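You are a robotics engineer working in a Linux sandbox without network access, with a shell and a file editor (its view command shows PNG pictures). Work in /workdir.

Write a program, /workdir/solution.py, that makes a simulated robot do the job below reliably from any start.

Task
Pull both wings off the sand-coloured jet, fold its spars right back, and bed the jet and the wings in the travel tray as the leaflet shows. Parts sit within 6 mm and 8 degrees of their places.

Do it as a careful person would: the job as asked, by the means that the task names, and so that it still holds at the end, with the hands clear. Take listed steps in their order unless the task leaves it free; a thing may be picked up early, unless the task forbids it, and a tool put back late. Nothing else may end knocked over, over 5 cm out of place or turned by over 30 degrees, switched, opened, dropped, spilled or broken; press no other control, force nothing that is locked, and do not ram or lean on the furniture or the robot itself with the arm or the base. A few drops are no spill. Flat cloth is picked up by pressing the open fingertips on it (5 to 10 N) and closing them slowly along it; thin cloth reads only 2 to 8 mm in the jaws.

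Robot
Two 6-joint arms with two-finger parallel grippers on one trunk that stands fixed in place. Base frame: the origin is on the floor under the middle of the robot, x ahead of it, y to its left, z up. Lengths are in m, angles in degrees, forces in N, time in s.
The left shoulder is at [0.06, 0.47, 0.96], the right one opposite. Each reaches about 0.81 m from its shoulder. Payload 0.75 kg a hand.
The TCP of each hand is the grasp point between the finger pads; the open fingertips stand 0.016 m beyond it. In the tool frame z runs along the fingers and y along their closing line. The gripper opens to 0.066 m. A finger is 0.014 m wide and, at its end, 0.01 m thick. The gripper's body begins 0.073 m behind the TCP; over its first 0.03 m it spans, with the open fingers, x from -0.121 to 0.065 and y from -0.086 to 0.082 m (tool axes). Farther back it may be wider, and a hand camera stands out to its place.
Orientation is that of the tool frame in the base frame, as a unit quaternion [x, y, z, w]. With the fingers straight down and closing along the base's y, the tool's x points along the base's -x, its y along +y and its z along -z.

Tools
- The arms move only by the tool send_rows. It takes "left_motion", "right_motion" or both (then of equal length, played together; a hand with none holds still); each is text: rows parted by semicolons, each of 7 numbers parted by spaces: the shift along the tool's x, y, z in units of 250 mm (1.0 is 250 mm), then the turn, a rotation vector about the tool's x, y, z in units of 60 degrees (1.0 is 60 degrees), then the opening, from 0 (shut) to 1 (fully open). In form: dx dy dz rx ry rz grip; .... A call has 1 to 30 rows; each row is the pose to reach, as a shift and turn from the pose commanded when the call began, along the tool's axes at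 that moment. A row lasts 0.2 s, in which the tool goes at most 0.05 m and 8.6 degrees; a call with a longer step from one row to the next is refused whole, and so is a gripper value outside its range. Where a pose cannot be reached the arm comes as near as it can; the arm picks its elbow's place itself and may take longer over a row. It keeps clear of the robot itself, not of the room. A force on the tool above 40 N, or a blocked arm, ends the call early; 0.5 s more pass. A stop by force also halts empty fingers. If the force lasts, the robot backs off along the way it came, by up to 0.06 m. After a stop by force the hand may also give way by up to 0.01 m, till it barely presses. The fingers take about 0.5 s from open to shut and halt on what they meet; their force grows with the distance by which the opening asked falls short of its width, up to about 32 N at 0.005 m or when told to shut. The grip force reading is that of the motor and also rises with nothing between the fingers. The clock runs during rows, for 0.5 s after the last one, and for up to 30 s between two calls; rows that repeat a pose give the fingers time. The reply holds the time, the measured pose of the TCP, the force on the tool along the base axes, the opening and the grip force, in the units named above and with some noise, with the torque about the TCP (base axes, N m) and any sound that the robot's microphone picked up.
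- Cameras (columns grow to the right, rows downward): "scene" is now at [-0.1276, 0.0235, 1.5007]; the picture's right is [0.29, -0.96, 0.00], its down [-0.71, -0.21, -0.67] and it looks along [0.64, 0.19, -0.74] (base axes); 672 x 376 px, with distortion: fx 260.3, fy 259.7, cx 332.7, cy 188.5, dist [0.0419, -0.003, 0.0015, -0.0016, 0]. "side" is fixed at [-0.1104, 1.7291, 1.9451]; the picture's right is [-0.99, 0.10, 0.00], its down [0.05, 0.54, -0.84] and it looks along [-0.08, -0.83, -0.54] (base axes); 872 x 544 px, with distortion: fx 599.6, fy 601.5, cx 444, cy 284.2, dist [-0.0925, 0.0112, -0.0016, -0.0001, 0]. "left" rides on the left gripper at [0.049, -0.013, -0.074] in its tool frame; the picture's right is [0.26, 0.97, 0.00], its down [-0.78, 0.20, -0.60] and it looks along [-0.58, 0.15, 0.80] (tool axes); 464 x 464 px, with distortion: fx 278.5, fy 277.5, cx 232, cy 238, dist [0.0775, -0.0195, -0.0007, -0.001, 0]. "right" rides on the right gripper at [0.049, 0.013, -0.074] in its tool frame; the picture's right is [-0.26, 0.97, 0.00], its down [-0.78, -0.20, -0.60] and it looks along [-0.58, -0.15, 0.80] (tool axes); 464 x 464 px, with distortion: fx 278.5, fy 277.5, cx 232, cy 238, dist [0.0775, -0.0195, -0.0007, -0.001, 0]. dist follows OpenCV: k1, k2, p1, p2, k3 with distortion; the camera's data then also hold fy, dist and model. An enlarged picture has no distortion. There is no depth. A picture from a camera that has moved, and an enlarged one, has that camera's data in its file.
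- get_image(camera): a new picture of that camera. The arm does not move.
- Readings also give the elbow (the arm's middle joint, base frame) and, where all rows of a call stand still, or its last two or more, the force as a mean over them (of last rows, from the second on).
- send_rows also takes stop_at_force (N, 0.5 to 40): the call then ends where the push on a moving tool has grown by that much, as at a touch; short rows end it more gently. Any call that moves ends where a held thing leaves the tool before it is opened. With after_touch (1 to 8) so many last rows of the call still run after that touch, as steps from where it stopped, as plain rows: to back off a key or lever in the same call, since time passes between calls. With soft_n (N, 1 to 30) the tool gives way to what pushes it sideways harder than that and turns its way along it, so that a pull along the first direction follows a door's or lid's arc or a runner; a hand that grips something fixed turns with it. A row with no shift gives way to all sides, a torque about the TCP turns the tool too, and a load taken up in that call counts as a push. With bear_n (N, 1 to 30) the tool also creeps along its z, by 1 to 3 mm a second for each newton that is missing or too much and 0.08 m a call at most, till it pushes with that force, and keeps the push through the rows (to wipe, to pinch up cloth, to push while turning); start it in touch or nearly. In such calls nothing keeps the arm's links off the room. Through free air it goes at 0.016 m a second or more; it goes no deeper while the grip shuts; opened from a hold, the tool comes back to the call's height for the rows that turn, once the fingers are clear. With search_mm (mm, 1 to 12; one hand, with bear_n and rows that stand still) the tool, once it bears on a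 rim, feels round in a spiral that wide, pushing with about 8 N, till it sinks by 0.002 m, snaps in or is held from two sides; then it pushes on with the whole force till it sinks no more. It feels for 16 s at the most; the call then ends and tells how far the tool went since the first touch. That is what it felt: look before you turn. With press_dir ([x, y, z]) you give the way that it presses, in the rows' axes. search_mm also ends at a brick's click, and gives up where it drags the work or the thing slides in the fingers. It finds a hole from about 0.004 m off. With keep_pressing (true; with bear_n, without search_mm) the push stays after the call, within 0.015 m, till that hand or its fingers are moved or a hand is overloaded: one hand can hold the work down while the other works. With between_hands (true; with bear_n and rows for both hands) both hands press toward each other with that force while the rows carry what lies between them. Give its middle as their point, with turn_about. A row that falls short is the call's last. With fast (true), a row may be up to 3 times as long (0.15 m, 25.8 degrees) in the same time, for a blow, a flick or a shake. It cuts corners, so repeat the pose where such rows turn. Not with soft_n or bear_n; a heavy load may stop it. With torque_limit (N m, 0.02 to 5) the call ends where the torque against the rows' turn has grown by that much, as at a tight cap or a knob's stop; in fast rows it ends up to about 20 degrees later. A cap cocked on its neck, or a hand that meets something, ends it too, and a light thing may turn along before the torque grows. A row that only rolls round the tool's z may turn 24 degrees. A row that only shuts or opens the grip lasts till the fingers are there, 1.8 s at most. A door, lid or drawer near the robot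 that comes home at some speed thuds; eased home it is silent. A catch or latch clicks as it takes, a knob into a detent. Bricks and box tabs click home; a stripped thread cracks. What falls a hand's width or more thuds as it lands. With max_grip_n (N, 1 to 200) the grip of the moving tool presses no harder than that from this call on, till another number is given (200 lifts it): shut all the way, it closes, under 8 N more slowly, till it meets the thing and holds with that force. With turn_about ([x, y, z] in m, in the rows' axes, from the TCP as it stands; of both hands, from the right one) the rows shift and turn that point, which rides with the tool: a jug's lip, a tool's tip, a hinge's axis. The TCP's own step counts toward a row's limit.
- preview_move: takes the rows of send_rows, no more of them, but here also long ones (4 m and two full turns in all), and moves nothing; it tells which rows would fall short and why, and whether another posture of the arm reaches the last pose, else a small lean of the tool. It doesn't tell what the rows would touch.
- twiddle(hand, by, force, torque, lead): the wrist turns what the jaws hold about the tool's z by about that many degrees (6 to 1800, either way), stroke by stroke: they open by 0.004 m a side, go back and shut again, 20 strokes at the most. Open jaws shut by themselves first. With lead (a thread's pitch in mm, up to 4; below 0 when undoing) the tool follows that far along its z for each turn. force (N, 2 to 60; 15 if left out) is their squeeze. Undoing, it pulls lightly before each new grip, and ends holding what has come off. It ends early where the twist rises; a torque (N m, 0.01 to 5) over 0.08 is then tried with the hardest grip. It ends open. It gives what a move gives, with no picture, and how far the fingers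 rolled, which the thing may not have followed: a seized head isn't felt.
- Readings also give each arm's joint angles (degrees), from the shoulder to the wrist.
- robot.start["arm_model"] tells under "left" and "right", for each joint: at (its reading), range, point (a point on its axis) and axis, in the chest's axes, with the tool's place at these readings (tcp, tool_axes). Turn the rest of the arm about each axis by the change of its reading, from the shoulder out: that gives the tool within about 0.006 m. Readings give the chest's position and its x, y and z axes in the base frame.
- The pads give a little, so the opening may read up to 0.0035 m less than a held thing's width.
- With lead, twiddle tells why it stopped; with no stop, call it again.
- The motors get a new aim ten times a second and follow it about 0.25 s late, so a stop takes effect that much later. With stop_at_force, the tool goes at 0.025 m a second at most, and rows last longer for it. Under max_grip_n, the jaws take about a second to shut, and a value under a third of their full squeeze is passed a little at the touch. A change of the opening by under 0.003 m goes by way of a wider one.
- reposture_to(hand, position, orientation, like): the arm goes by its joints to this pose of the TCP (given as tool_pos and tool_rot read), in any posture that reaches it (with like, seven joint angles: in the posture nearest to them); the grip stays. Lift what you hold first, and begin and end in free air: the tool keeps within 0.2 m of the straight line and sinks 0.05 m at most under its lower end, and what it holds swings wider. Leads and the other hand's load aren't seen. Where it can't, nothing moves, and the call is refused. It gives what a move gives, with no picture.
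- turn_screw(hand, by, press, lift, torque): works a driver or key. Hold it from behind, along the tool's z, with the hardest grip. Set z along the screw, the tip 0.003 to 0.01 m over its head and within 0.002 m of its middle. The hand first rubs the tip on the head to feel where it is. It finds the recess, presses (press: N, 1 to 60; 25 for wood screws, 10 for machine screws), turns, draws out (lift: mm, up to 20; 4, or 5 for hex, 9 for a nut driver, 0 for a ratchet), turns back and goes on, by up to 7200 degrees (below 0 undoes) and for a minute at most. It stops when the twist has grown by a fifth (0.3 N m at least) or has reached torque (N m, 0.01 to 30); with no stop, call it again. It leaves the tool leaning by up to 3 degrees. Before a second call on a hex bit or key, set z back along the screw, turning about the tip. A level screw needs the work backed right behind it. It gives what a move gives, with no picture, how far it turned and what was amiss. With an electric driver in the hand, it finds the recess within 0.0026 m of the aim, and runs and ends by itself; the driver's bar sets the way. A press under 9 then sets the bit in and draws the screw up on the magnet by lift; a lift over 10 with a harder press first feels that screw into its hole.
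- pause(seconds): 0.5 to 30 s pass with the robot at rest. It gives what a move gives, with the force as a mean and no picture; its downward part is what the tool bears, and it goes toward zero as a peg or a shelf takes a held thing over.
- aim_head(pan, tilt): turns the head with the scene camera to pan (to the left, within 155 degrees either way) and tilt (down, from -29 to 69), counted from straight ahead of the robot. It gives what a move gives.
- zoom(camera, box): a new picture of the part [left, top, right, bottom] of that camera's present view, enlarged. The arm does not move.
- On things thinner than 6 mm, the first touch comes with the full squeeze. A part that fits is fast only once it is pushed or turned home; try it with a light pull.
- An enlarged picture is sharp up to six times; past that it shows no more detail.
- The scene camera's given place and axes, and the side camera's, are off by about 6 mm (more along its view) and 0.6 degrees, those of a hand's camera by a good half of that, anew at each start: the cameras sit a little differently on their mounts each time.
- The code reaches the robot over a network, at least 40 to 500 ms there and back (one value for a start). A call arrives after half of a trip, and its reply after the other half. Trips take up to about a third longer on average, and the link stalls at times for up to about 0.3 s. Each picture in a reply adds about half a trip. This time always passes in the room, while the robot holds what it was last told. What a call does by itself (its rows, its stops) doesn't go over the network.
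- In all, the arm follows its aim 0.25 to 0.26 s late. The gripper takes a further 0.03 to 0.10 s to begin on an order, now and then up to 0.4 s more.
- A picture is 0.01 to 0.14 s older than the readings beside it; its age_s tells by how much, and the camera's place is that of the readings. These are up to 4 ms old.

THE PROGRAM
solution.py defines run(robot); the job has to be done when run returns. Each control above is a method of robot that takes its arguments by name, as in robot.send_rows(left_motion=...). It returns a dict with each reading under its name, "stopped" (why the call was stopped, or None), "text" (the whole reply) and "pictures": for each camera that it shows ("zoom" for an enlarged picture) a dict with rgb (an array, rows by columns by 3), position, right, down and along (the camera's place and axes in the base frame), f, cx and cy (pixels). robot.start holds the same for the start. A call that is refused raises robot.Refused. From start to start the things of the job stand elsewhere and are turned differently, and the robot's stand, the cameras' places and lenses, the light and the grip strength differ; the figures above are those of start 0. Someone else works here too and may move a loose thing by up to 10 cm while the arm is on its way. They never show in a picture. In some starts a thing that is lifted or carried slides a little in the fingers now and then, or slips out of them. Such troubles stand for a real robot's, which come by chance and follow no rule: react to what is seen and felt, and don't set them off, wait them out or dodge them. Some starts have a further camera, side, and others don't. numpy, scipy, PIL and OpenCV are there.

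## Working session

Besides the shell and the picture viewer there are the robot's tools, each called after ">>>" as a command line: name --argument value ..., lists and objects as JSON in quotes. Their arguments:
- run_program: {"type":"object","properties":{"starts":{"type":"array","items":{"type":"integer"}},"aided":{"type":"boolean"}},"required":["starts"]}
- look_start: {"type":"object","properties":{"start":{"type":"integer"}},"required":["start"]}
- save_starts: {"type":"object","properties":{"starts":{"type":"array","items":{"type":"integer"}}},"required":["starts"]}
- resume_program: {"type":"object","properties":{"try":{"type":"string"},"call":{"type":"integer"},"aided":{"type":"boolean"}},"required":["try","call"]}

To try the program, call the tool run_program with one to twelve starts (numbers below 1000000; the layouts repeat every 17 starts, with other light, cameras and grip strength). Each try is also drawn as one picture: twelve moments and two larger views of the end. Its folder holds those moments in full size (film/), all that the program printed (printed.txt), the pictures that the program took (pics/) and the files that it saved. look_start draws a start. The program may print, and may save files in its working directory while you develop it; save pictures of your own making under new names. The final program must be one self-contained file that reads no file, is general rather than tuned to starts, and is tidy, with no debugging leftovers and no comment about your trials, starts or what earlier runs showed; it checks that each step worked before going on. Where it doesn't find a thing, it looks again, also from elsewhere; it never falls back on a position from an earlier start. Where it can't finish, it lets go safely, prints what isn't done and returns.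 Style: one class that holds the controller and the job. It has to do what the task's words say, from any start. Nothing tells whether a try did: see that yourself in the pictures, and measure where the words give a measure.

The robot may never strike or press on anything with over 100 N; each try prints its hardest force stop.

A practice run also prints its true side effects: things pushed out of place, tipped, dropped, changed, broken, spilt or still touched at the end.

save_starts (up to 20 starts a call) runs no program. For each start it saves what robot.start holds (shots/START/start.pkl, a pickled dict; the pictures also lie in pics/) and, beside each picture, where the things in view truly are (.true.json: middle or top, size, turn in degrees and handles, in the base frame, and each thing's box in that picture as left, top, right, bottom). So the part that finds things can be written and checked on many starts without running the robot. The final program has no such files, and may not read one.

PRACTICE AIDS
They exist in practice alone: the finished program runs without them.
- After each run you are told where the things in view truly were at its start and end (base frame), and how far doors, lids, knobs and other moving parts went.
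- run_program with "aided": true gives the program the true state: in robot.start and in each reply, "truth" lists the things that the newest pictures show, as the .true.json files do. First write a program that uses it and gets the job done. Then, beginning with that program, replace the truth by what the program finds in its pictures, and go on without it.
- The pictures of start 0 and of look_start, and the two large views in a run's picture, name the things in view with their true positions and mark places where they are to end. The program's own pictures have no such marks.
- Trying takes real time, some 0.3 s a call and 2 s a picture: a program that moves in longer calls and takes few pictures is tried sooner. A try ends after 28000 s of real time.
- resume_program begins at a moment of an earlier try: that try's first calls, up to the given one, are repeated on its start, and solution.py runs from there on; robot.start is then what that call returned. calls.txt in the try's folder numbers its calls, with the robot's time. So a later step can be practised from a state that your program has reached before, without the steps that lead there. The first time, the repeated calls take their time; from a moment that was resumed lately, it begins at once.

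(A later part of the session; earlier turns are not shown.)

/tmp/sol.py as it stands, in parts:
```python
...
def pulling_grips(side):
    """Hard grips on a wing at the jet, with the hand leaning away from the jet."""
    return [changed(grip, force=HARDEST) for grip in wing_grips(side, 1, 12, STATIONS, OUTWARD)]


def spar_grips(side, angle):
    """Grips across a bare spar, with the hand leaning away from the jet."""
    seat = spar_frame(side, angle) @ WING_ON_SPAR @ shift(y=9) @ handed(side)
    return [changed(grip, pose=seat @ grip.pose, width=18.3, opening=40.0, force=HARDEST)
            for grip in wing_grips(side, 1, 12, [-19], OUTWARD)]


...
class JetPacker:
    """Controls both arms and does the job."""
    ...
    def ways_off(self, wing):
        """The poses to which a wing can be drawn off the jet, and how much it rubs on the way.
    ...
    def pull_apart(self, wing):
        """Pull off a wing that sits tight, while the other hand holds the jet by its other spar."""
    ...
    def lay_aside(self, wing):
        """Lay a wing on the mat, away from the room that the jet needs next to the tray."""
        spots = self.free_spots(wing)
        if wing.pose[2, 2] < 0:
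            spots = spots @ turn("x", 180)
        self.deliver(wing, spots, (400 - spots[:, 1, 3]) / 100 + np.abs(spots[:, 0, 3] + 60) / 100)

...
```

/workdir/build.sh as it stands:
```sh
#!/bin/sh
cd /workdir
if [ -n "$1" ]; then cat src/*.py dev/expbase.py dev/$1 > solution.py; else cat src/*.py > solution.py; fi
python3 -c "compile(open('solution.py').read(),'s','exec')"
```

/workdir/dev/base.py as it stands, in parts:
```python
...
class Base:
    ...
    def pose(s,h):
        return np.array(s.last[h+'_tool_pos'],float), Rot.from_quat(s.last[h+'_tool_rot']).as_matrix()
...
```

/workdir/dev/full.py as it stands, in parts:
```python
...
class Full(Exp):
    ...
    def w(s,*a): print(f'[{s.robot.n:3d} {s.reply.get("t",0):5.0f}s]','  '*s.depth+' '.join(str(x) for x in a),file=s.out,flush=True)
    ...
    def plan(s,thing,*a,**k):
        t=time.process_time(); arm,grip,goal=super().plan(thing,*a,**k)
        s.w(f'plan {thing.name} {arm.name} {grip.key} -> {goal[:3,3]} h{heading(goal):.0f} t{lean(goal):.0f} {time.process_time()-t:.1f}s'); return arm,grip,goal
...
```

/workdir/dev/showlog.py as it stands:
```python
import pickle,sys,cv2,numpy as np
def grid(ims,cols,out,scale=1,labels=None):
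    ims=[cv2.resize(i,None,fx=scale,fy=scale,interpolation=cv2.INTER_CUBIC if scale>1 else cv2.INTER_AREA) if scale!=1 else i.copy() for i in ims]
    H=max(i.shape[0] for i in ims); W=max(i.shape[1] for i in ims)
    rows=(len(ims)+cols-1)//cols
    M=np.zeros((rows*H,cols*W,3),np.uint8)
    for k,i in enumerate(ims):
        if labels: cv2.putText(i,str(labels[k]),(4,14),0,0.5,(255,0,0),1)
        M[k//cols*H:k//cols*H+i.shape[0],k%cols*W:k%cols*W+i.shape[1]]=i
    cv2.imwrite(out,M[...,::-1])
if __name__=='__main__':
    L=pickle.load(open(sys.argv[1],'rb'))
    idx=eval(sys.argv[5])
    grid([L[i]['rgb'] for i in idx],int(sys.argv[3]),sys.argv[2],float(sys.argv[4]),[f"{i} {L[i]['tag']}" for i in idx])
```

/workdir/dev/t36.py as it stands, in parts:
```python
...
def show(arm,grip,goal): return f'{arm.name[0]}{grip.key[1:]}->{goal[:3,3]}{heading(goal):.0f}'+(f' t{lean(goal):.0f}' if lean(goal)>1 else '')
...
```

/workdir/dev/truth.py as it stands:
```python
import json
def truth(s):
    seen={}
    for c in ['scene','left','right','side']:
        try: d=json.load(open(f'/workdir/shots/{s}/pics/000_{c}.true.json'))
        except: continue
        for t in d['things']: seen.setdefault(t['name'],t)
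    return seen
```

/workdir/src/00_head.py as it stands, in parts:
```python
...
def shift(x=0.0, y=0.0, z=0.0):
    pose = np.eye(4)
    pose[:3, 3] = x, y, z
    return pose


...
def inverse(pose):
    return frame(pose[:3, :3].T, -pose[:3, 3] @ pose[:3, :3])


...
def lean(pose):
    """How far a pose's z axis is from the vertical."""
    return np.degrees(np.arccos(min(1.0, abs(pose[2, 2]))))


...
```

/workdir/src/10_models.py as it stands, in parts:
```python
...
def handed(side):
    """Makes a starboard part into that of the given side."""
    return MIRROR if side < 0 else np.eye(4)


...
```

```bash
cd /workdir; cat src/80_skills.py src/90_job.py; cat dev/t36.py dev/full.py dev/expbase.py
```

```text
    # ------------------------------------------------------------ handling

    def pick(self, arm, thing, grip):
        """Take a thing by a grip, and look at it twice on the way in."""
        def target(back=0.0):
            return thing.pose @ grip.pose @ shift(z=-back)

        arm.opening, arm.grip = grip.opening, grip
        self.travel(arm, target(80))
        self.follow(arm, thing)
        self.settle(arm, target(35), within=3, tries=2, pace=20)
        self.follow(arm, thing)
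        self.settle(arm, target(12), within=1.5, tries=4)
        if self.tip_height(target(), grip.opening) < 1.5:
            self.move(arm, target(), shift(z=-5) @ target(), pace=4)
        else:
            self.settle(arm, target(), within=1.2, tries=4, pace=5)
        self.close_on(arm, thing, grip)

    def close_on(self, arm, thing, grip):
        self.set_jaws(arm, 0, max_grip_n=grip.force)
        if abs(self.width(arm) - grip.width) > max(1.4, 0.17 * grip.width):
            raise Trouble(f"the fingers missed the {thing.name}")
        arm.load, arm.grip, arm.hold = thing, grip, inverse(self.tool(arm)) @ thing.pose

    def release(self, arm, back=45.0):
        """Open just enough, and draw the hand back."""
        if arm.load is not None:
            arm.load.pose, arm.load = self.tool(arm) @ arm.hold, None
        self.set_jaws(arm, self.width(arm) + (7 if self.width(arm) > 15 else 20))
        self.move(arm, arm.goal @ shift(z=-12), pace=5)
        self.move(arm, arm.goal @ shift(z=12 - back), pace=15)

    def holding(self, arm, pose, height=0.0):
        """The tool's pose that brings what it holds to a pose, or some height above it."""
        return shift(z=height) @ pose @ inverse(arm.hold)

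    def lift(self, arm, height):
        self.move(arm, shift(z=height) @ self.tool(arm), pace=6)
        self.follow(arm, arm.load)

    def hover(self, arm, goal, height, within):
        """Bring the held thing over its goal, by sight, till none of it is off to the side."""
        thing = arm.load
        for _ in range(5):
            self.settle(arm, self.holding(arm, goal, height), within=0.6 * within, tries=8)
            self.follow(arm, thing, with_scene=thing is self.jet)
            miss = place(thing.pose, corners_of(thing)) - place(goal, corners_of(thing))
            if np.abs(miss[:, :2]).max() < within:
                break

    def set_wing_down(self, arm, goal):
        """Carry the held wing to a spot on the mat or to its bed, and let go."""
        wing = arm.load
        self.travel(arm, self.holding(arm, goal, 40))
        self.follow(arm, wing)
        if self.ground(goal[:3, 3]) > 0:
            goal = self.follow_tray() @ goal
            self.hover(arm, goal, max(0, 30 - goal[2, 3]), 1.0)
            self.settle(arm, self.holding(arm, goal, 1), within=0.8, tries=5, pace=3)
        else:
            self.settle(arm, self.holding(arm, goal, 12), within=3, tries=2)
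            height = max(0.5, -self.tip_height(self.holding(arm, goal), self.width(arm)))
            self.settle(arm, self.holding(arm, goal, height), within=2, tries=2, pace=4)
        self.release(arm)
        self.follow(arm, wing, with_scene=True, doubt=4)

    def set_jet_down(self, arm, goal):
        """Carry the held jet low and level to a spot on the mat or to its bed, and let go."""
        jet, bedding = self.jet, self.ground(goal[:3, 3]) > 0
        path = self.jet_path(arm, inverse(arm.hold), jet.pose, goal)
        if path is None:
            raise Trouble("there is no room to carry the jet")
        riders = [(wing, inverse(jet.pose)) for wing in self.wings_on_jet() if self.aloft(wing)]
        self.lift(arm, min(20, path[0][2, 3] - jet.pose[2, 3]))
        for stage in [path[:1]] + [path[first:first + 6] for first in range(1, len(path), 6)]:
            self.move(arm, *[self.holding(arm, pose) for pose in stage], pace=14)
            self.follow(arm, jet, with_scene=bedding)
        if bedding:
            goal = self.follow_tray() @ goal
            self.hover(arm, goal, 14, 1.5)
        self.settle(arm, self.holding(arm, goal, 3), within=1.5, tries=3, pace=4)
        self.move(arm, self.holding(arm, goal, -1), pace=3)
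        self.release(arm, 60)
        for wing, seat in riders:
            wing.pose = jet.pose @ seat @ wing.pose

    def deliver(self, thing, goals, wishes=0.0, stops=()):
        """Do the next leg of a thing's way: take it unless it is held, carry it, set it down."""
        arm, grip, goal = self.plan(thing, goals, wishes, stops)
        self.clear_the_way(arm)
        if arm.load is not thing:
            self.pick(arm, thing, grip)
            if thing is not self.jet:
                self.lift(arm, 30)
        if thing is self.jet:
            self.set_jet_down(arm, goal)
        else:
            self.set_wing_down(arm, goal)

    def clear_the_way(self, arm):
        for other in self.arms:
            if other is not arm:
                self.park(other)

    def take_off(self, wing):
        """Pull a wing off the jet with one hand, and lay it aside."""
        arm, grip, goal = self.plan(wing, *self.ways_off(wing))
        way = goal[:3, 3] - wing.pose[:3, 3]
        first = way * min(1, 40 / np.linalg.norm(way))
        self.clear_the_way(arm)
        self.pick(arm, wing, grip)
        self.follow(arm, wing)
        self.move(arm, shift(*first) @ self.tool(arm), pace=5)
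        if self.follow_jet(arm, first) > 0.7:
            raise Trouble(f"the {wing.name} sits tight")
        self.move(arm, shift(*way - first) @ arm.goal, pace=5)
        self.follow(arm, wing)
        self.lift(arm, 25)
        self.lay_aside(wing)

    def pull_apart(self, wing):
        """Pull off a wing that sits tight, while the other hand holds the jet by its other spar."""
        jet, holds = self.jet, spar_grips(-wing.side, self.spars[-wing.side])
        to_the_left = (wing.pose @ handed(wing.side))[1, 0] > 0
        arm, holder = self.arms if to_the_left else self.arms[::-1]
        _, grip, goal = self.plan(wing, *self.ways_off(wing), grips=pulling_grips(wing.side), arms=[arm])
        _, hold, _ = self.plan(jet, [jet.pose], grips=holds, arms=[holder])
        way, seat = goal[:3, 3] - wing.pose[:3, 3], inverse(jet.pose) @ wing.pose
        self.clear_the_way(holder)
        self.pick(holder, jet, hold)
        self.follow(holder, jet)
        wing.pose = jet.pose @ seat
        self.pick(arm, wing, grip)
        self.move(arm, shift(*way + 25 * unit(way)) @ self.tool(arm), pace=4)
        self.follow(arm, wing)
        self.follow(holder, jet)
        if clearance(jet.pose, jet.solids, skin_of(wing.pose, wing.solids)) < 1:
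            raise Trouble(f"the {wing.name} did not come off")
        holder.goal = self.tool(holder)
        self.release(holder, 60)
        self.lift(arm, 25)
        self.lay_aside(wing)

    def lay_aside(self, wing):
        """Lay a wing on the mat, away from the room that the jet needs next to the tray."""
        spots = self.free_spots(wing)
        if wing.pose[2, 2] < 0:
            spots = spots @ turn("x", 180)
        self.deliver(wing, spots, (400 - spots[:, 1, 3]) / 100 + np.abs(spots[:, 0, 3] + 60) / 100)

    def bring_jet_nearer(self, wing):
        """Set the jet where the left hand can pull a wing off it with ease."""
        spots = self.free_spots(self.jet)
        self.shift_jet(spots, self.ease(self.left, wing, self.grips_for(wing), spots))

    def bring_jet_between(self, wing):
        """Set the jet where one hand can hold it while the other pulls a wing off."""
        spots, holds = self.free_spots(self.jet), spar_grips(-wing.side, self.spars[-wing.side])
        self.shift_jet(spots, np.min([self.ease(arm, wing, pulling_grips(wing.side), spots)
                                      + self.ease(holder, self.jet, holds, spots)
                                      for arm, holder in permutations(self.arms)], axis=0))

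    def shift_jet(self, spots, ease):
        moves = np.array([apart(self.jet.pose, spot) @ (0.01, 0.02) for spot in spots])
        self.deliver(self.jet, spots, 3 * ease + moves)

    def fold(self, side):
        """Push a spar back with the shut fingers."""
        jet = self.jet
        spars = np.array([jet.pose @ spar_frame(side, angle) for angle in
                          np.linspace(jet.spars[side] - 12, SPAR_FOLD + 9 + 3 * self.folds[side], 9)])
        arm, path = self.finger_path(spread_over(spars, [SPAR_TOUCH])[:, 0], spars[:, :3, :3] @ SPAR_FRONT,
                                     np.vstack([self.obstacles(jet), skin_of(jet.pose, JET_SOLIDS)]))
        path = self.reach_with_fingers(arm, jet, path)
        self.settle(arm, path[0], within=1.5, tries=3, pace=5)
        self.folds[side] += 1
        self.move(arm, *path[1:], pace=4)
        self.move(arm, path[-2], path[-2] @ shift(z=-60), pace=10)

    def reach_with_fingers(self, arm, thing, path):
        """Bring the shut fingers over the start of a path. Gives the path as the thing is seen."""
        self.clear_the_way(arm)
        before, arm.opening = thing.pose, FULL_OPENING
        self.travel(arm, path[0] @ shift(z=-70))
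        self.follow(arm, thing)
        self.set_jaws(arm, 0)
        path = [thing.pose @ inverse(before) @ pose for pose in path]
        self.settle(arm, shift(z=18) @ path[0], within=2, tries=3)
        return path

    def drag(self, wing):
        """Slide a wing that cannot be gripped to an easier place, with the fingertips on it."""
        obstacles = self.obstacles(wing)

        def ease(way):
            rooms = [clearance(shift(*part * way) @ wing.pose, wing.solids, obstacles) for part in (0.3, 0.6, 1)]
            return sum(rooms) - np.linalg.norm(wing.pose[:2, 3] + way[:2] - (-60, 120))

        way = max((60 * slanted(bearing, 90) for bearing in range(0, 360, 15)), key=ease)
        points = place(wing.pose @ handed(wing.side), [(x, -6 - 0.2 * x, 0) for x in (-45, -12, 25)])
        for point in sorted(points, key=lambda point: -point @ way):
            with suppress(NoWay):
                arm, path = self.finger_path(point + 3 * UP + np.outer(np.linspace(0, 1, 5), way), None, obstacles)
                path = self.reach_with_fingers(arm, wing, path)
                self.move(arm, path[0], *[shift(z=-9) @ pose for pose in path], pace=4)
                self.move(arm, path[-1] @ shift(z=-50), pace=10)
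                return
        raise NoWay(f"the {wing.name} is out of reach")

    def turn_over(self, wing):
        """Turn an upside-down wing over by passing it from one hand to the other."""
        grips = wing_grips(wing.side, -1, WING_ON_MAT, [22])
        giver, grip, _ = self.plan(wing, [shift(z=30) @ wing.pose], grips=grips)
        taker = self.left if giver is self.right else self.right
        self.clear_the_way(giver)
        self.pick(giver, wing, grip)
        self.lift(giver, 30)
        pose, grip = self.meeting(giver, taker)
        self.travel(giver, self.holding(giver, pose), height=220, pace=30)
        taker.opening, taker.grip = grip.opening, grip
        wing.pose = self.tool(giver) @ giver.hold
        self.travel(taker, wing.pose @ grip.pose @ shift(z=-80), height=220)
        for back in (40, 15, 0):
            self.follow(taker, wing, doubt=8 if back == 40 else 3)
            self.settle(taker, wing.pose @ grip.pose @ shift(z=-back), within=1.5, tries=4)
        self.close_on(taker, wing, grip)
        self.release(giver, 70)
        self.park(giver)
        self.follow(taker, wing)
        self.stow(wing)

    def beds(self, thing):
        """A thing's place in the tray, and its cost. Where the hand has no room, a wing may be let
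        go at the height of the pegs, or a little aslant."""
        if thing is self.jet:
            return [self.tray.pose @ JET_BED], 0.0
        bed, ways = self.tray.pose @ WING_BEDS[thing.side], list(product((0, 4, 7), (0, -4, 4, -8, 8)))
        return ([bed @ shift(z=height + 0.3 * abs(roll)) @ turn("x", roll) for height, roll in ways],
                np.array([0.6 * height + 0.7 * abs(roll) for height, roll in ways]))

    # ------------------------------------------------------------ the job

    def bedded(self, thing, slack=1.0):
        if thing is None:
            return False
        distance, angle = apart(self.beds(thing)[0][0], thing.pose)
        return distance < 4 * slack and angle < (2.5 if thing is self.jet else 5) * slack

    def unfolded(self):
        return [side for side in SIDES if self.jet.spars[side] < SPAR_FOLD - 0.6 - 0.7 * self.folds[side]]

    def undone(self):
        """What is left to do, in words."""
        if self.jet is None:
            return ["the jet was not found"]
        return ([f"the {SIDES[side]} spar is not folded" for side in self.unfolded()]
                + ["the jet is not in its bed"] * (not self.bedded(self.jet))
                + [f"the {name} wing is not in its bed" for side, name in SIDES.items()
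                   if not self.bedded(self.wings.get(side))])

    def next_steps(self):
        """The steps that may come next, the best first, each with what it is done to."""
        if self.jet is None:
            return []
        borne = self.wings_on_jet()
        aloft = list(filter(self.aloft, borne))
        tight = [wing for wing in aloft if self.tries["take_off", wing.name]
                 or self.on_spar(wing) and not wing.level]
        loose = sorted((wing for wing in self.wings.values() if not self.bedded(wing)),
                       key=lambda wing: (-round(wing.pose[2, 3] / 5), wing.pose[1, 3]))
        steps = [(self.take_off, wing) for wing in borne if not any(wing is other for other in tight)]
        if aloft:
            return (steps + list(product([self.pull_apart, self.bring_jet_between, self.take_off], tight))
                    + list(product([self.bring_jet_nearer, self.drag], aloft)))
        if self.unfolded():
            return steps + list(product([self.fold], self.unfolded()))
        if not self.bedded(self.jet):
            return steps + [(self.stow, self.jet)] + list(product([self.lay_aside], loose))
        return ([(self.stow if wing.pose[2, 2] > 0 else self.turn_over, wing) for wing in loose]
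                + list(product([self.drag], loose)))

    def stow(self, thing):
        self.deliver(thing, *self.beds(thing), self.stops(thing))

    def take_step(self):
        """Do the first of the next steps that can be done. One that was tried often comes last,
        and one that only makes way for another counts as four tries."""
        steps = {(step.__name__, getattr(thing, "name", thing)): partial(step, thing)
                 for step, thing in self.next_steps()}
        for key in sorted(steps, key=lambda key: self.tries[key] // 4):
            count = 4 if key[0] in ("drag", "lay_aside", "bring_jet_nearer", "bring_jet_between") else 1
            self.tries[key] += count
            try:
                steps[key]()
                return
            except NoWay:
                self.tries[key] -= count
                if any(arm.load for arm in self.arms):
                    raise
        raise Trouble("no step can be done as things seem to lie")

    def put_down(self, arm):
        """Lower what a hand holds till it rests on whatever is under it."""
        thing = arm.load
        skin = skin_of(arm.goal @ arm.hold, thing.solids)[::3]
        drop, most = 0, min((skin[:, 2] - self.ground(skin)).min(), self.tip_height(arm.goal, self.width(arm)))
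        while drop < min(most, 400) - 2 and all(clearance(pose, solids, skin - drop * UP) > 3
                                                for pose, solids in self.screens(thing)):
            drop += 2
        self.move(arm, shift(z=-drop) @ arm.goal, pace=6, stop_at_force=12)

    def recover(self):
        """After a step that failed, put down what is still held, let go and draw back."""
        for arm in self.arms:
            if arm.parked:
                continue
            if arm.grip is not None:
                self.failures[arm.name, arm.grip.key] += 1
            arm.goal = self.tool(arm)
            if arm.load is not None and self.width(arm) > 0.5 * arm.grip.width:
                with suppress(Trouble):
                    self.put_down(arm)
            with suppress(Trouble):
                self.release(arm)
            arm.load = None

    def work(self):
        views = self.start_up()
        for _ in range(MOST_STEPS):
            try:
                self.survey(views)
                views = []
                if not self.undone():
                    print("Done: the spars are folded, and the jet and both wings are in the tray.")
                    return
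                self.take_step()
            except (Trouble, self.robot.Refused) as trouble:
                print(f"Trying again: {trouble}.")
                self.recover()
        self.survey()
        print("Not done: " + "; ".join(self.undone()) + ".")


def run(robot):
    JetPacker(robot).work()
from lib import *
from truth import truth
np.set_printoptions(precision=0)
def world(s):
    st=pickle.load(open(f'/workdir/shots/{s}/start.pkl','rb'))
    p=JetPacker(Record(start=st)); T=truth(s); B=np.array(T['travel board']['centre'])*1e3+[0,0,3]
    p.base=shift(*-B); p.tray=new_tray(TRAY_ON_MAT)
    j=T['sand-coloured jet']; p.jet=new_jet(shift(*(np.array(j['centre'])*1e3-B)[:2])@turn('z',j['yaw']+90),p.spars)
    for side,n in SIDES.items():
        w=T.get(f'sand-coloured {n} wing')
        if w: p.wings[side]=new_wing(side,shift(*(np.array(w['centre'])*1e3-B))@turn('z',w['yaw']+90)@turn('x',180*(w['tilt']>90)))
    F=pickle.load(open('found9.pkl','rb')).get(s%17)
    if F:
        if s%17==13: p.jet.pose=F['jet']
        for side,w in p.wings.items():
            if s%17==7 and side==1: continue
            t=T[f'sand-coloured {SIDES[side]} wing']
            if 1<t['tilt']<90: w.pose=frame(F['wings'][side][:3,:3],w.pose[:3,3]-(0,0,0.4))
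            elif w.pose[2,3]<4: w.pose[2,3]=2.5
        if s%17==7: p.wings[1].pose=frame(F['wings'][1][:3,:3],p.wings[1].pose[:3,3]) if s!=7 else shift(111,123,2.5)@turn('z',-61)@turn('x',180)
    return p
def show(arm,grip,goal): return f'{arm.name[0]}{grip.key[1:]}->{goal[:3,3]}{heading(goal):.0f}'+(f' t{lean(goal):.0f}' if lean(goal)>1 else '')
def deliver(p,thing,goals,wishes=0.,stops=()):
    t=time.time(); arm,grip,goal=p.plan(thing,goals,wishes,stops); print('    ',thing.name,show(arm,grip,goal),'%.1fs'%(time.time()-t))
    if thing is p.jet:
        for w in p.wings_on_jet(): w.pose=goal@inverse(thing.pose)@w.pose
    thing.pose=goal if p.ground(goal[:3,3])<=0 else p.beds(thing)[0][0]; arm.load=None
def take_off(p,wing):
    arm,grip,g=p.plan(wing,*p.ways_off(wing)); way=g[:3,3]-wing.pose[:3,3]
    print('     off',wing.name,way,show(arm,grip,g)); wing.pose=shift(z=25)@g; arm.load,arm.grip,arm.hold=wing,grip,inverse(grip.pose); p.lay_aside(wing)
def reach(p,arm,thing,path):
    print('     fingers',thing.name,arm.name,'lean %.0f'%lean(path[0]),path[-1][:3,3]-path[0][:3,3])
    if thing is not p.jet: thing.pose=shift(*(path[-1][:3,3]-path[0][:3,3]))@thing.pose
    return path
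def fold(p,side):
    _fold(p,side); p.spars[side]=48; p.jet.solids=new_jet(p.jet.pose,p.spars).solids
_fold=JetPacker.fold
def turn_over(p,wing):
    grips=wing_grips(wing.side, -1, WING_ON_MAT, [22])
    giver, grip, _ = p.plan(wing, [shift(z=30) @ wing.pose], grips=grips); taker=p.right if giver is p.left else p.left
    giver.load,giver.grip,giver.hold=wing,grip,inverse(grip.pose); p.reply=dict(p.reply,left_width=grip.width/1e3)
    pose,g=p.meeting(giver,taker); print('     flip',grip.key,g.key,p.joints_for(giver,pose@grip.pose),p.joints_for(taker,pose@g.pose)); giver.load=None; wing.pose=pose
    taker.load,taker.grip,taker.hold=wing,g,inverse(g.pose); p.stow(wing)
if __name__=='__main__':
  JetPacker.deliver=deliver; JetPacker.take_off=take_off; JetPacker.fold=fold; JetPacker.turn_over=turn_over
  JetPacker.reach_with_fingers=reach; JetPacker.move=JetPacker.settle=lambda *a,**k:0
  for s in map(int,sys.argv[1:]):
    p=world(s); print(s,-p.base[:2,3])
    for k in range(12):
        if not p.undone(): break
        for st,x in p.next_steps():
            try: st(x); break
            except NoWay as e: print('    NOWAY',st.__name__,e); p.left.load=p.right.load=None
        else: break

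import time, traceback
class Full(Exp):
    def __init__(s, robot):
        s.out=open('res.txt','w'); s.depth=0; s.t0=time.time(); s.lastview=None; super().__init__(robot); s.robot.out=s.out
    def w(s,*a): print(f'[{s.robot.n:3d} {s.reply.get("t",0):5.0f}s]','  '*s.depth+' '.join(str(x) for x in a),file=s.out,flush=True)
    def name_of(s,th): return {'jet':'sand-coloured jet','tray':'travel tray'}.get(th.name,'sand-coloured '+th.name)
    def cmp(s,th):
        if th is None: return 'none'
        b=f'{th.name} {th.pose[:3,3]} h{heading(th.pose):.1f} t{np.degrees(np.arccos(np.clip(th.pose[2,2],-1,1))):.1f}'
        t=s.robot.truth.get(s.name_of(th))
        if not t or 'travel board' not in s.robot.truth: return b
        c=np.array(t['centre'])*1e3-s.B(); mid=place(th.pose,(0,0,50)) if th.name=='jet' else th.pose[:3,3]+(0,0,13.5*(th.name=='tray'))
        return b+f' | err {mid-c} dh{(heading(th.pose)-t["yaw"]-90+180)%360-180:.1f} tt{t["tilt"]}'
    def shoot(s,camera,box=None):
        v=super().shoot(camera,box); v.cam=camera; return v
    def hand_view(s,arm):
        v=super().hand_view(arm); s.keep(v,arm.name); s.state()
        s.w(f'view {len(s.log)-1} {arm.name} {"ok" if v.sure else "UNSURE"} {v.fit.score:.2f} n{v.fit.support.sum():.0f}',v.fit.step); return v
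    def scene_view(s,p):
        v=super().scene_view(p); s.keep(v,'scene'); s.state(); return v
    def state(s):
        s.log[-1]['things']={t.name:t.pose.copy() for t in (s.tray,s.jet,*s.wings.values()) if t is not None}; s.log[-1]['spars']=dict(s.spars); s.log[-1]['gains']=dict(s.gains)
        s.log[-1]['loads']=[a.load and a.load.name for a in s.arms]
    def play(s,arm,aims,**k):
        h=super().play(arm,aims,**k)
        if h: s.w('HALT',arm.name,[l for l in s.reply['text'].split('\n') if 'reach' in l or 'stopped' in l],s.force(arm))
        return h
    def follow(s,arm,thing,*a,**k):
        before=thing.pose
        try: f=super().follow(arm,thing,*a,**k)
        except Trouble: s.w('follow FAILED',s.cmp(thing)); raise
        s.log[-1]['after']=(thing.name,thing.pose.copy())
        s.w(f'follow {f.score:.2f} n{f.support.sum():.0f} step{gap(before,thing.pose)}',s.cmp(thing)); return f
    def follow_jet(s,*a):
        r=super().follow_jet(*a); s.w(f'jet came along {r:.2f}',s.cmp(s.jet)); return r
    def settle(s,arm,pose,*a,**k):
        n=s.robot.n; d=super().settle(arm,pose,*a,**k); s.w(f'settle {pose[:3,3]} x{s.robot.n-n} miss {gap(pose,s.tool(arm))} F{s.force(arm)}'); return d
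    def set_jaws(s,arm,o,**k):
        r=super().set_jaws(arm,o,**k); s.w(f'jaws {o:.1f} -> {r:.1f} gf {s.reply[arm.name+"_gripper_force"]} tool {s.tool(arm)[:3,3]} F{s.force(arm)}'); return r
    def survey(s,*a,**k):
        r=super().survey(*a,**k)
        for th in (s.tray,s.jet,*s.wings.values()): s.w('  =',s.cmp(th),*([f'level{th.level:d} sc{th.score:.2f} w{th.worth:.2f}'] if th is not None and 'wing' in th.name else []))
        s.w('  = spars',s.spars,[s.robot.truth.get(n+' stub spar',{}).get('now') for n in ('port','starboard')],s.undone()); return r
    def plan(s,thing,*a,**k):
        t=time.process_time(); arm,grip,goal=super().plan(thing,*a,**k)
        s.w(f'plan {thing.name} {arm.name} {grip.key} -> {goal[:3,3]} h{heading(goal):.0f} t{lean(goal):.0f} {time.process_time()-t:.1f}s'); return arm,grip,goal
def _trace(name):
    def f(s,*a,**k):
        d=lambda x: getattr(x,'name',None) or getattr(x,'key',None) or (x if np.ndim(x)==0 else '.')
        s.w(name.upper(),*[d(x) for x in a]); s.depth+=1
        try: return getattr(super(Traced,s),name)(*a,**k)
        except Trouble as e:
            if not hasattr(e,'told'): e.told=1; s.w('!!',type(e).__name__,e); print(' ',s.robot.n,name,type(e).__name__,e)
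            raise
        finally: s.depth-=1
    f.__name__=name; return f
class Traced(Full): pass
for _n in TRACED if 'TRACED' in globals() else 'start_up survey calibrate pick release lift hover set_wing_down set_jet_down take_off lay_aside bring_jet_nearer bring_jet_between pull_apart fold drag turn_over stow recover push_off nudge_home'.split():
    if hasattr(JetPacker,_n): setattr(Traced,_n,_trace(_n))
def run(robot):
    e=Traced(robot)
    try: e.work()
    except BaseException: traceback.print_exc(file=e.out); raise
    finally: e.w('end; wall %.0f cpu %.0f'%(time.time()-e.t0,time.process_time())); print('calls',e.robot.n,'wall %.0f cpu %.0f'%(time.time()-e.t0,time.process_time())); e.save()


# ======== development only
import pickle
np.set_printoptions(precision=1, suppress=True, linewidth=200)
class Spy:
    def __init__(s, robot): s._r=robot; s.start=robot.start; s.Refused=robot.Refused; s.truth={}; s.note(robot.start); s.n=0
    def note(s, r):
        t=r.get('truth')
        if t: s.truth.update({x['name']:x for x in (t if isinstance(t,list) else t['things'])})
    def __getattr__(s, k):
        def f(**kw):
            r=getattr(s._r,k)(**kw); s.note(r); s.n+=1
            if r.get('stopped'): print('   STOPPED',s.n,k,r['stopped'],file=getattr(s,'__dict__').get('out'))
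            if 'sound' in r.get('text',''): print('   SOUND',s.n,[l for l in r['text'].split('\n') if 'sound' in l],file=s.__dict__.get('out'))
            return r
        return f
class Exp(JetPacker):
    def __init__(s, robot):
        s.log=[]; s.moves=[]; super().__init__(Spy(robot))
    def B(s): return np.array(s.robot.truth['travel board']['centre'])*1e3+[0,0,3]
    def tr(s, name):
        t=[v for k,v in s.robot.truth.items() if name in k][0]
        return np.array(t['centre'])*1e3-s.B(), t.get('yaw',0)+90, t.get('tilt',0), t.get('now')
    def tpose(s, name):
        c,yaw,_,_=s.tr(name)
        if name=='jet': c[2]-=50
        return shift(*c)@turn('z',yaw)
    def say(s, tag, arm=None):
        o=f'[{s.robot.n}] {tag}'
        if arm: T=s.tool(arm); o+=f' tool {T[:3,3]} F {s.force(arm)} w {s.width(arm):.1f} gf {s.reply[arm.name+"_gripper_force"]}'
        for k,t in s.robot.truth.items():
            if 'spar' in k: o+=f' | {k[0]}spar {t["now"]}'
            elif 'sand' in k: o+=f' | {k[14]} {np.round(np.array(t["centre"])*1e3-s.B()).astype(int)} {t["yaw"]+90:.0f} t{t["tilt"]}'
        print(o)
    def keep(s, view, tag):
        s.log.append(dict(tag=tag,n=s.robot.n,truth=dict(s.robot.truth),rgb=view.rgb.astype(np.uint8),pose=view.pose,focus=view.focus,middle=view.middle,bend=view.bend,tool=getattr(view,'tool',None),read={k:v for k,v in s.reply.items() if k not in('pictures','text','truth')},tools=[s.tool(s.left),s.tool(s.right)]))
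        return view
    def look(s, arm, tag):
        v=s.keep(s.hand_view(arm),tag); print(f'   look {len(s.log)-1} {tag} {v.fit.score:.2f} n{v.fit.support.sum():.0f}',v.fit.step); return v
    def scene(s, c, r, tag):
        return s.keep(s.scene_view(np.array(c)+[[x*r,y*r,0] for x in(-1,1) for y in(-1,1)]),tag)
    def save(s): pickle.dump(s.log,open('log.pkl','wb')); pickle.dump(s.moves,open('moves.pkl','wb'))
    def play(s, arm, aims, **k):
        a0=arm.aim; r0=s.reading(arm); ok=super().play(arm,aims,**k); J=lambda T: backward(inverse(arm.shoulder)@T)
        s.moves.append(dict(n=s.robot.n,arm=arm.name,aim0=J(a0),aim=J(arm.aim),read0=J(r0),read=s.joints(arm),rows=len(aims),F=s.force(arm),A=arm.aim,R=s.reading(arm))); return ok
def run(robot):
    e=Exp(robot)
    try: experiment(e)
    finally: e.save()
```

```bash
cd /workdir; ./build.sh full.py; cat dev/lib.py | head -40; python3 - <<'E'
import re
s=open('/workdir/dev/t36.py').read()
s=s.replace("    return p\ndef show","    for w in p.wings.values(): w.level=lean(w.pose)<1\n    return p\ndef show")
s=s.replace("def reach(p,","""def pull_apart(p,wing):
    jet, holds = p.jet, spar_grips(-wing.side, p.spars[-wing.side])
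    to_the_left = (wing.pose @ handed(wing.side))[1, 0] > 0
    arm, holder = p.arms if to_the_left else p.arms[::-1]
    _, grip, g = p.plan(wing, *p.ways_off(wing), grips=pulling_grips(wing.side), arms=[arm])
    _, hold, _ = p.plan(jet, [jet.pose], grips=holds, arms=[holder])
    print('     apart',wing.name,g[:3,3]-wing.pose[:3,3],show(arm,grip,g),holder.name,hold.key)
    wing.pose=shift(z=25)@g; arm.load,arm.grip,arm.hold=wing,grip,inverse(grip.pose); p.lay_aside(wing)
def reach(p,""")
s=s.replace("JetPacker.turn_over=turn_over","JetPacker.turn_over=turn_over; JetPacker.pull_apart=pull_apart")
open('/workdir/dev/t36.py','w').write(s)
E
cd dev; nproc; for s in 0 1 2 3 4 5 6 7 8 9 10 11 12 13 14 15 16; do (python3 t36.py $s > /tmp/t36_$s.txt 2>&1 &) ; done; sleep 100; cat /tmp/t36_{0,1,2,3,4,5,6,7,8,9,10,11,12,13,14,15,16}.txt
```

```text
import glob,pickle,sys,time,json
for f in sorted(glob.glob('/workdir/src/*.py')): pass
_src=''.join(open(f).read() for f in sorted(glob.glob('/workdir/src/*.py')))
open('/tmp/sol.py','w').write(_src); exec(compile(_src,'/tmp/sol.py','exec'))
np.set_printoptions(precision=2, suppress=True, linewidth=200)
from showlog import grid
def things(t): return {x['name']:x for x in (t if isinstance(t,list) else t['things'])}
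def overlay(view,items,S=1,gamma=0.8):
    im=(255*(np.clip(view.rgb,0,255)/255)**gamma).astype(np.uint8)
    if S!=1: im=cv2.resize(im,None,fx=S,fy=S,interpolation=cv2.INTER_CUBIC)
    for groups,pose,col in items:
        for g in groups:
            for u in project(view,place(pose,g.points)): cv2.circle(im,tuple(np.round(((u+.5)*S-.5)*16).astype(int)),14,col,-1,cv2.LINE_AA,4)
    return im
def make_fake(s,L):
    st=pickle.load(open(f'/workdir/shots/{s}/start.pkl','rb'))
    class R:
        start=st
        def aim_head(self,**k): return L[0]['read']
    class P(JetPacker):
        queue=[]
        def shoot(self,camera,box=None):
            p=L[self.queue.pop(0)]; self.reply=p['read']; return read_view(p)
    return P(R())
def load_log(run): return pickle.load(open(glob.glob(f'/workdir/runs/{run}/log.pkl')[0],'rb'))
def mkview(e):
    v=Record(rgb=e['rgb'].astype(np.float32),screens=[],size=np.array(e['rgb'].shape[1::-1]),pose=e['pose'],focus=e['focus'],middle=e['middle'],bend=e['bend'],tool=e['tool'],cam=e['tag'])
    g=e['gains'].get(e['tag']); develop(v,np.ones(3) if g is None else g)
    if e['tag']=='scene': v.screens=[(T,hand_solids(s,66)) for T,s in zip(e['tools'],(1,-1))]
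    else: v.screens=[(e['tool'],hand_solids(1,round(1000*e['read'][e['tag']+'_width']))[:2])]
    return v
def mkpacker(e,s=4):
    st=pickle.load(open(f'/workdir/shots/{s}/start.pkl','rb')); p=JetPacker(Record(start=st)); T=e['things']
    p.base=shift(*-(np.array(e['truth']['travel board']['centre'])*1e3+[0,0,3])); p.tray=new_tray(T['tray']); p.spars.update(e['spars'])
    if 'jet' in T: p.jet=new_jet(T['jet'],p.spars)
    for side,n in SIDES.items():
        if n+' wing' in T: p.wings[side]=new_wing(side,T[n+' wing'])
    return p
def true_of(e,name):
    t=e['truth'].get('sand-coloured '+name); B=np.array(e['truth']['travel board']['centre'])*1e3+[0,0,3]
2
5 [505.   0.]
     fingers jet left lean 12 [ 58. -15.   0.]
     fingers jet left lean 12 [ 51. -31.   0.]
     jet l(-1, -20, 1)->[-80. 260.   0.]0 3.0s
     jet r(-1, 35, 1)->[ -20. -215.    7.]0 1.3s
     starboard wing l(-30, 40, 1)->[-120.   60.    2.]15 11.7s
     starboard wing r(5, 25, 1)->[ 50. -84.  20.]90 9.9s
     port wing l(-8, 0, -1)->[-120.   80.    2.]-105 15.4s
     port wing r(5, 25, -1)->[-90. -84.  20.]-90 11.0s
8 [455. -50.]
     fingers jet left lean 0 [  4. -58.   0.]
     fingers jet left lean 12 [-14. -60.   0.]
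     jet r(-1, 45, 1)->[ -20. -215.    7.]0 1.4s
     port wing l(-8, 0, 1)->[-120.   80.    2.]-105 22.6s
     starboard wing l(-20, 25, 1)->[-20.  80.   2.]15 17.1s
     port wing r(5, 25, -1)->[-90. -84.  20.]-90 13.3s
     starboard wing r(-8, 18, 1)->[ 50. -84.  20.]90 15.7s
9 [555. -50.]
     fingers jet left lean 0 [ 13. -60.   0.]
     fingers jet left lean 34 [  1. -56.   0.]
     jet l(-1, -20, 1)->[-60. 180.   0.]-75 1.7s
     jet r(1, 35, -1)->[ -20. -215.    7.]0 2.2s
     port wing l(5, 0, -1)->[-120.   80.    2.]-105 12.8s
     port wing r(-8, 18, -1)->[-90. -84.  20.]-90 11.7s
    NOWAY stow no way was found to move the starboard wing
     fingers starboard wing left lean 34 [-58. -16.   0.]
     starboard wing l(-30, 33, -1)->[-120.   60.    2.]15 12.1s
     starboard wing r(-8, 25, 1)->[ 50. -84.  20.]90 11.5s
16 [505.   0.]
     off port wing [-76. -16.   0.] l(-8, 0, -1)->[-186.  153.   47.]0
     port wing l(-8, 0, -1)->[-60. 380.   2.]165 5.7s
     off starboard wing [ 76. -16.   0.] l(-20, 40, 1)->[206. 153.  47.]0
     starboard wing l(-20, 40, 1)->[-60. 280.   2.]-60 5.9s
     fingers jet left lean 0 [  9. -58.   0.]
     fingers jet left lean 24 [ -5. -59.   0.]
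     jet r(-1, 45, 1)->[ -20. -215.    7.]0 1.3s
     starboard wing l(-8, 0, -1)->[-120.   80.    2.]90 11.5s
     starboard wing r(5, 25, 1)->[ 50. -84.  20.]90 10.1s
     port wing l(-8, 0, -1)->[-120.   80.    2.]-105 12.7s
     port wing r(5, 25, -1)->[-90. -84.  20.]-90 10.8s
```

```bash
sleep 45; cat /tmp/t36_{0,1,2,3,4,6,7,10,11,12,13,14,15}.txt; pgrep -f t36.py | wc -l
```

```text
0 [505.   0.]
    NOWAY pull_apart no way was found to move the starboard wing
     jet l(-1, 0, 1)->[-60. 160.   0.]-90 2.6s
     apart starboard wing [   0. -102.    0.] r(-8, -30, 1)->[-101.  -37.   44.]-78 t3 left (-1, -19, -30, -1)
    NOWAY pull_apart no way was found to move the starboard wing
     jet l(1, 35, -1)->[-60. 160.   0.]-90 1.9s
     fingers jet left lean 0 [-61. -11.   0.]
     fingers jet left lean 12 [-63.   6.   0.]
     jet l(1, 35, -1)->[  0. 200.   0.]-60 3.7s
     jet l(-1, 35, 1)->[-40. 240.   0.]-30 2.4s
     jet l(-1, 35, 1)->[  0. 200.   0.]-60 1.9s
     jet l(-1, 35, 1)->[-40. 240.   0.]-30 1.7s
     jet l(-1, 35, 1)->[  0. 200.   0.]-60 2.5s
     jet l(-1, 35, 1)->[-40. 240.   0.]-30 1.4s
     jet l(-1, 35, 1)->[  0. 200.   0.]-60 1.7s
     jet l(-1, 35, 1)->[-40. 240.   0.]-30 1.3s
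1 [455. -50.]
    NOWAY take_off no way was found to move the starboard wing
    NOWAY bring_jet_nearer no way was found to move the jet
     fingers starboard wing left lean 24 [-58. -16.   0.]
     off starboard wing [ -7. -12.   1.] l(-8, 10, 1)->[ 61. 140.  42.]2 t8
     starboard wing l(-8, 10, 1)->[-100.  340.    2.]60 7.6s
     fingers jet left lean 12 [ 55. -26.   0.]
     fingers jet left lean 12 [ 44. -41.   0.]
     jet l(-1, -20, 1)->[ 40. 160.   0.]-75 1.1s
     jet r(1, 35, -1)->[ -20. -215.    7.]0 1.4s
     port wing l(-8, 0, 1)->[-120.   80.    2.]-105 8.3s
     port wing r(-8, 18, -1)->[-90. -84.  20.]-90 4.2s
     starboard wing l(-8, 0, -1)->[-120.  100.    2.]90 3.8s
     starboard wing r(-8, 18, 1)->[ 50. -84.  20.]90 1.4s
2 [555.   0.]
     fingers jet left lean 0 [ 19. -57.   0.]
     fingers jet left lean 24 [  3. -60.   0.]
     jet l(-1, -20, 1)->[-80. 180.   0.]-60 0.9s
     jet r(1, 35, -1)->[ -20. -215.    7.]0 1.8s
     port wing l(-8, 0, -1)->[-100.   80.    2.]-135 12.4s
     port wing r(5, 33, -1)->[-90. -84.  20.]-90 5.1s
     starboard wing l(-30, 33, 1)->[-120.   80.    2.]30 33.1s
     starboard wing r(-8, 33, 1)->[ 50. -84.  28.]90 18.9s
3 [ 455. -100.]
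     off port wing [-34.   0.   2.] l(-8, -15, -1)->[-142.  167.   59.]1 t10
     port wing l(-8, -15, -1)->[-100.  380.    2.]-120 6.4s
     fingers jet left lean 0 [  1. -59.   0.]
     fingers jet left lean 12 [-17. -59.   0.]
     jet r(-1, 35, 1)->[ -20. -215.    7.]0 2.5s
     starboard wing l(-20, 33, 1)->[-100.   60.    2.]-15 22.7s
     starboard wing r(-8, 18, 1)->[ 50. -84.  20.]90 20.5s
     port wing l(-8, 0, 1)->[-120.  140.    2.]-105 17.3s
     port wing r(-8, 18, -1)->[-90. -84.  20.]-90 8.4s
4 [455. -50.]
     fingers jet left lean 0 [-35. -53.   0.]
     fingers jet left lean 12 [-44. -39.   0.]
     jet r(1, 45, -1)->[ -20. -215.    7.]0 2.4s
     port wing l(-8, 0, 1)->[-120.   80.    2.]-105 21.3s
     starboard wing l(-20, 25, -1)->[-20.  80.   2.]15 18.3s
     port wing r(5, 25, -1)->[-90. -84.  20.]-90 12.3s
     starboard wing r(-8, 18, 1)->[ 50. -84.  20.]90 15.8s
6 [455. -50.]
     fingers jet left lean 0 [-31. -54.   0.]
     fingers jet left lean 24 [-41. -47.   0.]
     jet r(1, 45, -1)->[ -20. -215.    7.]0 1.9s
     port wing l(-8, 0, 1)->[-120.   80.    2.]-105 21.7s
     starboard wing l(-20, 25, -1)->[-20.  80.   2.]15 18.6s
     port wing r(5, 25, -1)->[-90. -84.  20.]-90 13.1s
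     starboard wing r(-8, 18, 1)->[ 50. -84.  20.]90 15.8s
7 [505.   0.]
     off port wing [ 0.  0. 18.] l(5, 0, -1)->[-114.  172.   71.]9
     port wing l(5, 0, -1)->[-60. 380.   2.]60 4.5s
     fingers jet left lean 0 [ -7. -59.   0.]
     fingers jet left lean 12 [-23. -57.   0.]
     jet r(-1, 45, 1)->[ -20. -215.    7.]0 1.9s
     flip (1, 22, 40, -1) (1, -30, 25, -1) [-35.  18. 107. -82.  76. -67.] [62. 20. 72. 13. 49. -4.]
     starboard wing r(-30, 25, -1)->[-120.   80.    2.]90 10.5s
     starboard wing r(5, 25, 1)->[ 50. -84.  20.]90 10.3s
     port wing l(-8, 0, -1)->[-120.   80.    2.]-105 14.4s
     port wing r(5, 25, -1)->[-90. -84.  20.]-90 11.0s
10 [505. -50.]
     off port wing [-76. -16.   0.] l(-8, 0, -1)->[-186.  153.   47.]0
     port wing l(-8, 0, -1)->[-60. 380.   2.]165 5.3s
    NOWAY take_off no way was found to move the starboard wing
     jet r(-1, 45, 1)->[-120.  260.    0.]15 1.7s
     off starboard wing [78.  4.  0.] l(-8, 18, -1)->[ 88. 241.  47.]15
     starboard wing l(-8, 18, -1)->[ 20. 340.   2.]60 11.8s
     fingers jet left lean 0 [ 26. -56.   0.]
     fingers jet left lean 0 [  3. -64.   0.]
     jet r(-1, 35, 1)->[ -20. -215.    7.]0 1.5s
     starboard wing l(-8, 10, -1)->[-120.   80.    2.]30 13.5s
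     starboard wing r(-8, 18, 1)->[ 50. -84.  20.]90 7.0s
     port wing l(5, 0, -1)->[-120.   80.    2.]-105 8.9s
     port wing r(-8, 18, -1)->[-90. -84.  20.]-90 5.3s
11 [505. -50.]
    NOWAY take_off no way was found to move the starboard wing
     jet l(-1, -20, 1)->[-60. 280.   0.]120 2.2s
     off starboard wing [-27.  47.   3.] l(-8, -15, 1)->[ 21. 488.  46.]86 t4
     starboard wing l(-8, -15, 1)->[-120.  380.    2.]-165 7.4s
     fingers jet left lean 12 [48. 39.  0.]
     fingers jet left lean 0 [58. 23.  0.]
     jet l(1, 20, 1)->[ 40. 180.   0.]-75 2.3s
     jet r(1, 35, -1)->[ -20. -215.    7.]0 1.0s
     port wing l(5, 0, -1)->[-120.   80.    2.]-105 8.8s
     port wing r(-8, 18, -1)->[-90. -84.  20.]-90 5.5s
     starboard wing l(-8, 10, -1)->[-120.   80.    2.]30 3.9s
     starboard wing r(-8, 18, 1)->[ 50. -84.  20.]90 2.9s
12 [455. -50.]
     fingers jet left lean 0 [-14. -59.   0.]
     fingers jet left lean 24 [-29. -55.   0.]
     jet r(1, 45, 1)->[ -20. -215.    7.]0 1.4s
     starboard wing l(-20, 25, 1)->[-120.   60.    2.]15 16.9s
     starboard wing r(-8, 18, 1)->[ 50. -84.  20.]90 14.1s
     flip (-1, 22, 0, -1) (-1, -20, 33, -1) [-47.  23.  90. -79.  39.  49.] [ 26.  34.  86.  92.  89. 102.]
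     port wing r(-20, 33, -1)->[-100.   80.    2.]-90 22.0s
     port wing r(-8, 18, -1)->[-90. -84.  20.]-90 16.2s
13 [455. -50.]
     fingers jet left lean 0 [-52. -40.   4.]
     fingers jet left lean 24 [-56. -28.   4.]
     jet l(-1, 35, 1)->[ 60. 220.   0.]-60 2.0s
     jet r(1, 35, -1)->[ -20. -215.    7.]0 2.0s
    NOWAY stow no way was found to move the starboard wing
     port wing l(-8, 0, 1)->[-120.   80.    2.]-105 20.1s
    NOWAY stow no way was found to move the starboard wing
     port wing r(-8, 18, -1)->[-90. -84.  20.]-90 15.6s
    NOWAY stow no way was found to move the starboard wing
     fingers starboard wing left lean 12 [-58. -16.   0.]
    NOWAY stow no way was found to move the starboard wing
     fingers starboard wing left lean 12 [-58. -16.   0.]
    NOWAY stow no way was found to move the starboard wing
     fingers starboard wing left lean 0 [-58. -16.   0.]
    NOWAY stow no way was found to move the starboard wing
     fingers starboard wing left lean 0 [-60.   0.   0.]
    NOWAY stow no way was found to move the starboard wing
     fingers starboard wing left lean 12 [60.  0.  0.]
    NOWAY stow no way was found to move the starboard wing
     fingers starboard wing left lean 0 [-60.   0.   0.]
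14 [505.   0.]
    NOWAY take_off no way was found to move the starboard wing
     fingers jet left lean 0 [-26. -56.   0.]
    NOWAY take_off no way was found to move the starboard wing
     fingers jet left lean 34 [-29. -53.   0.]
    NOWAY take_off no way was found to move the starboard wing
     jet l(-1, 35, 1)->[  0. 200.   0.]-60 1.1s
     off starboard wing [ 0.  0. 50.] l(22, 33, 1)->[-13.  80.  70.]-29 t25
     starboard wing l(22, 33, 1)->[-60. 380.   2.]60 7.7s
     jet r(1, 35, -1)->[ -20. -215.    7.]0 2.1s
     port wing l(-8, 0, 1)->[-120.   80.    2.]-105 13.0s
     port wing r(5, 25, -1)->[-90. -84.  20.]-90 6.8s
     starboard wing l(-8, 0, -1)->[-120.   80.    2.]90 5.7s
     starboard wing r(5, 25, 1)->[ 50. -84.  20.]90 5.7s
15 [ 505. -100.]
     off port wing [-28.  10.   2.] l(5, -15, -1)->[-125.  153.   51.]17 t4
     port wing l(5, -15, -1)->[-60. 380.   2.]60 5.4s
    NOWAY pull_apart no way was found to move the starboard wing
     jet r(-1, 35, -1)->[-20.  80.   0.]-90 4.6s
     apart starboard wing [ 19. -63.   0.] r(-8, -30, -1)->[ -55. -116.   46.]-62 t11 left (-1, -19, -30, -1)
    NOWAY pull_apart no way was found to move the starboard wing
     jet l(-1, 20, 1)->[-20.  80.   0.]-90 1.9s
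     fingers jet left lean 12 [-60. -11.   0.]
     fingers jet right lean 0 [-61.  11.   0.]
     jet l(-1, 20, 1)->[ 20. 120.   0.]-90 5.3s
     jet l(-1, 35, 1)->[ 20. 180.   0.]-75 4.0s
     jet l(-1, 35, 1)->[ 20. 200.   0.]-60 3.3s
     jet l(-1, 20, 1)->[-20.  80.   0.]-75 5.7s
     jet l(-1, 20, 1)->[-40. 240.   0.]-45 2.3s
     jet l(-1, 35, 1)->[ 20. 180.   0.]-75 1.5s
     jet l(-1, 35, 1)->[ 20. 200.   0.]-60 0.8s
0
```

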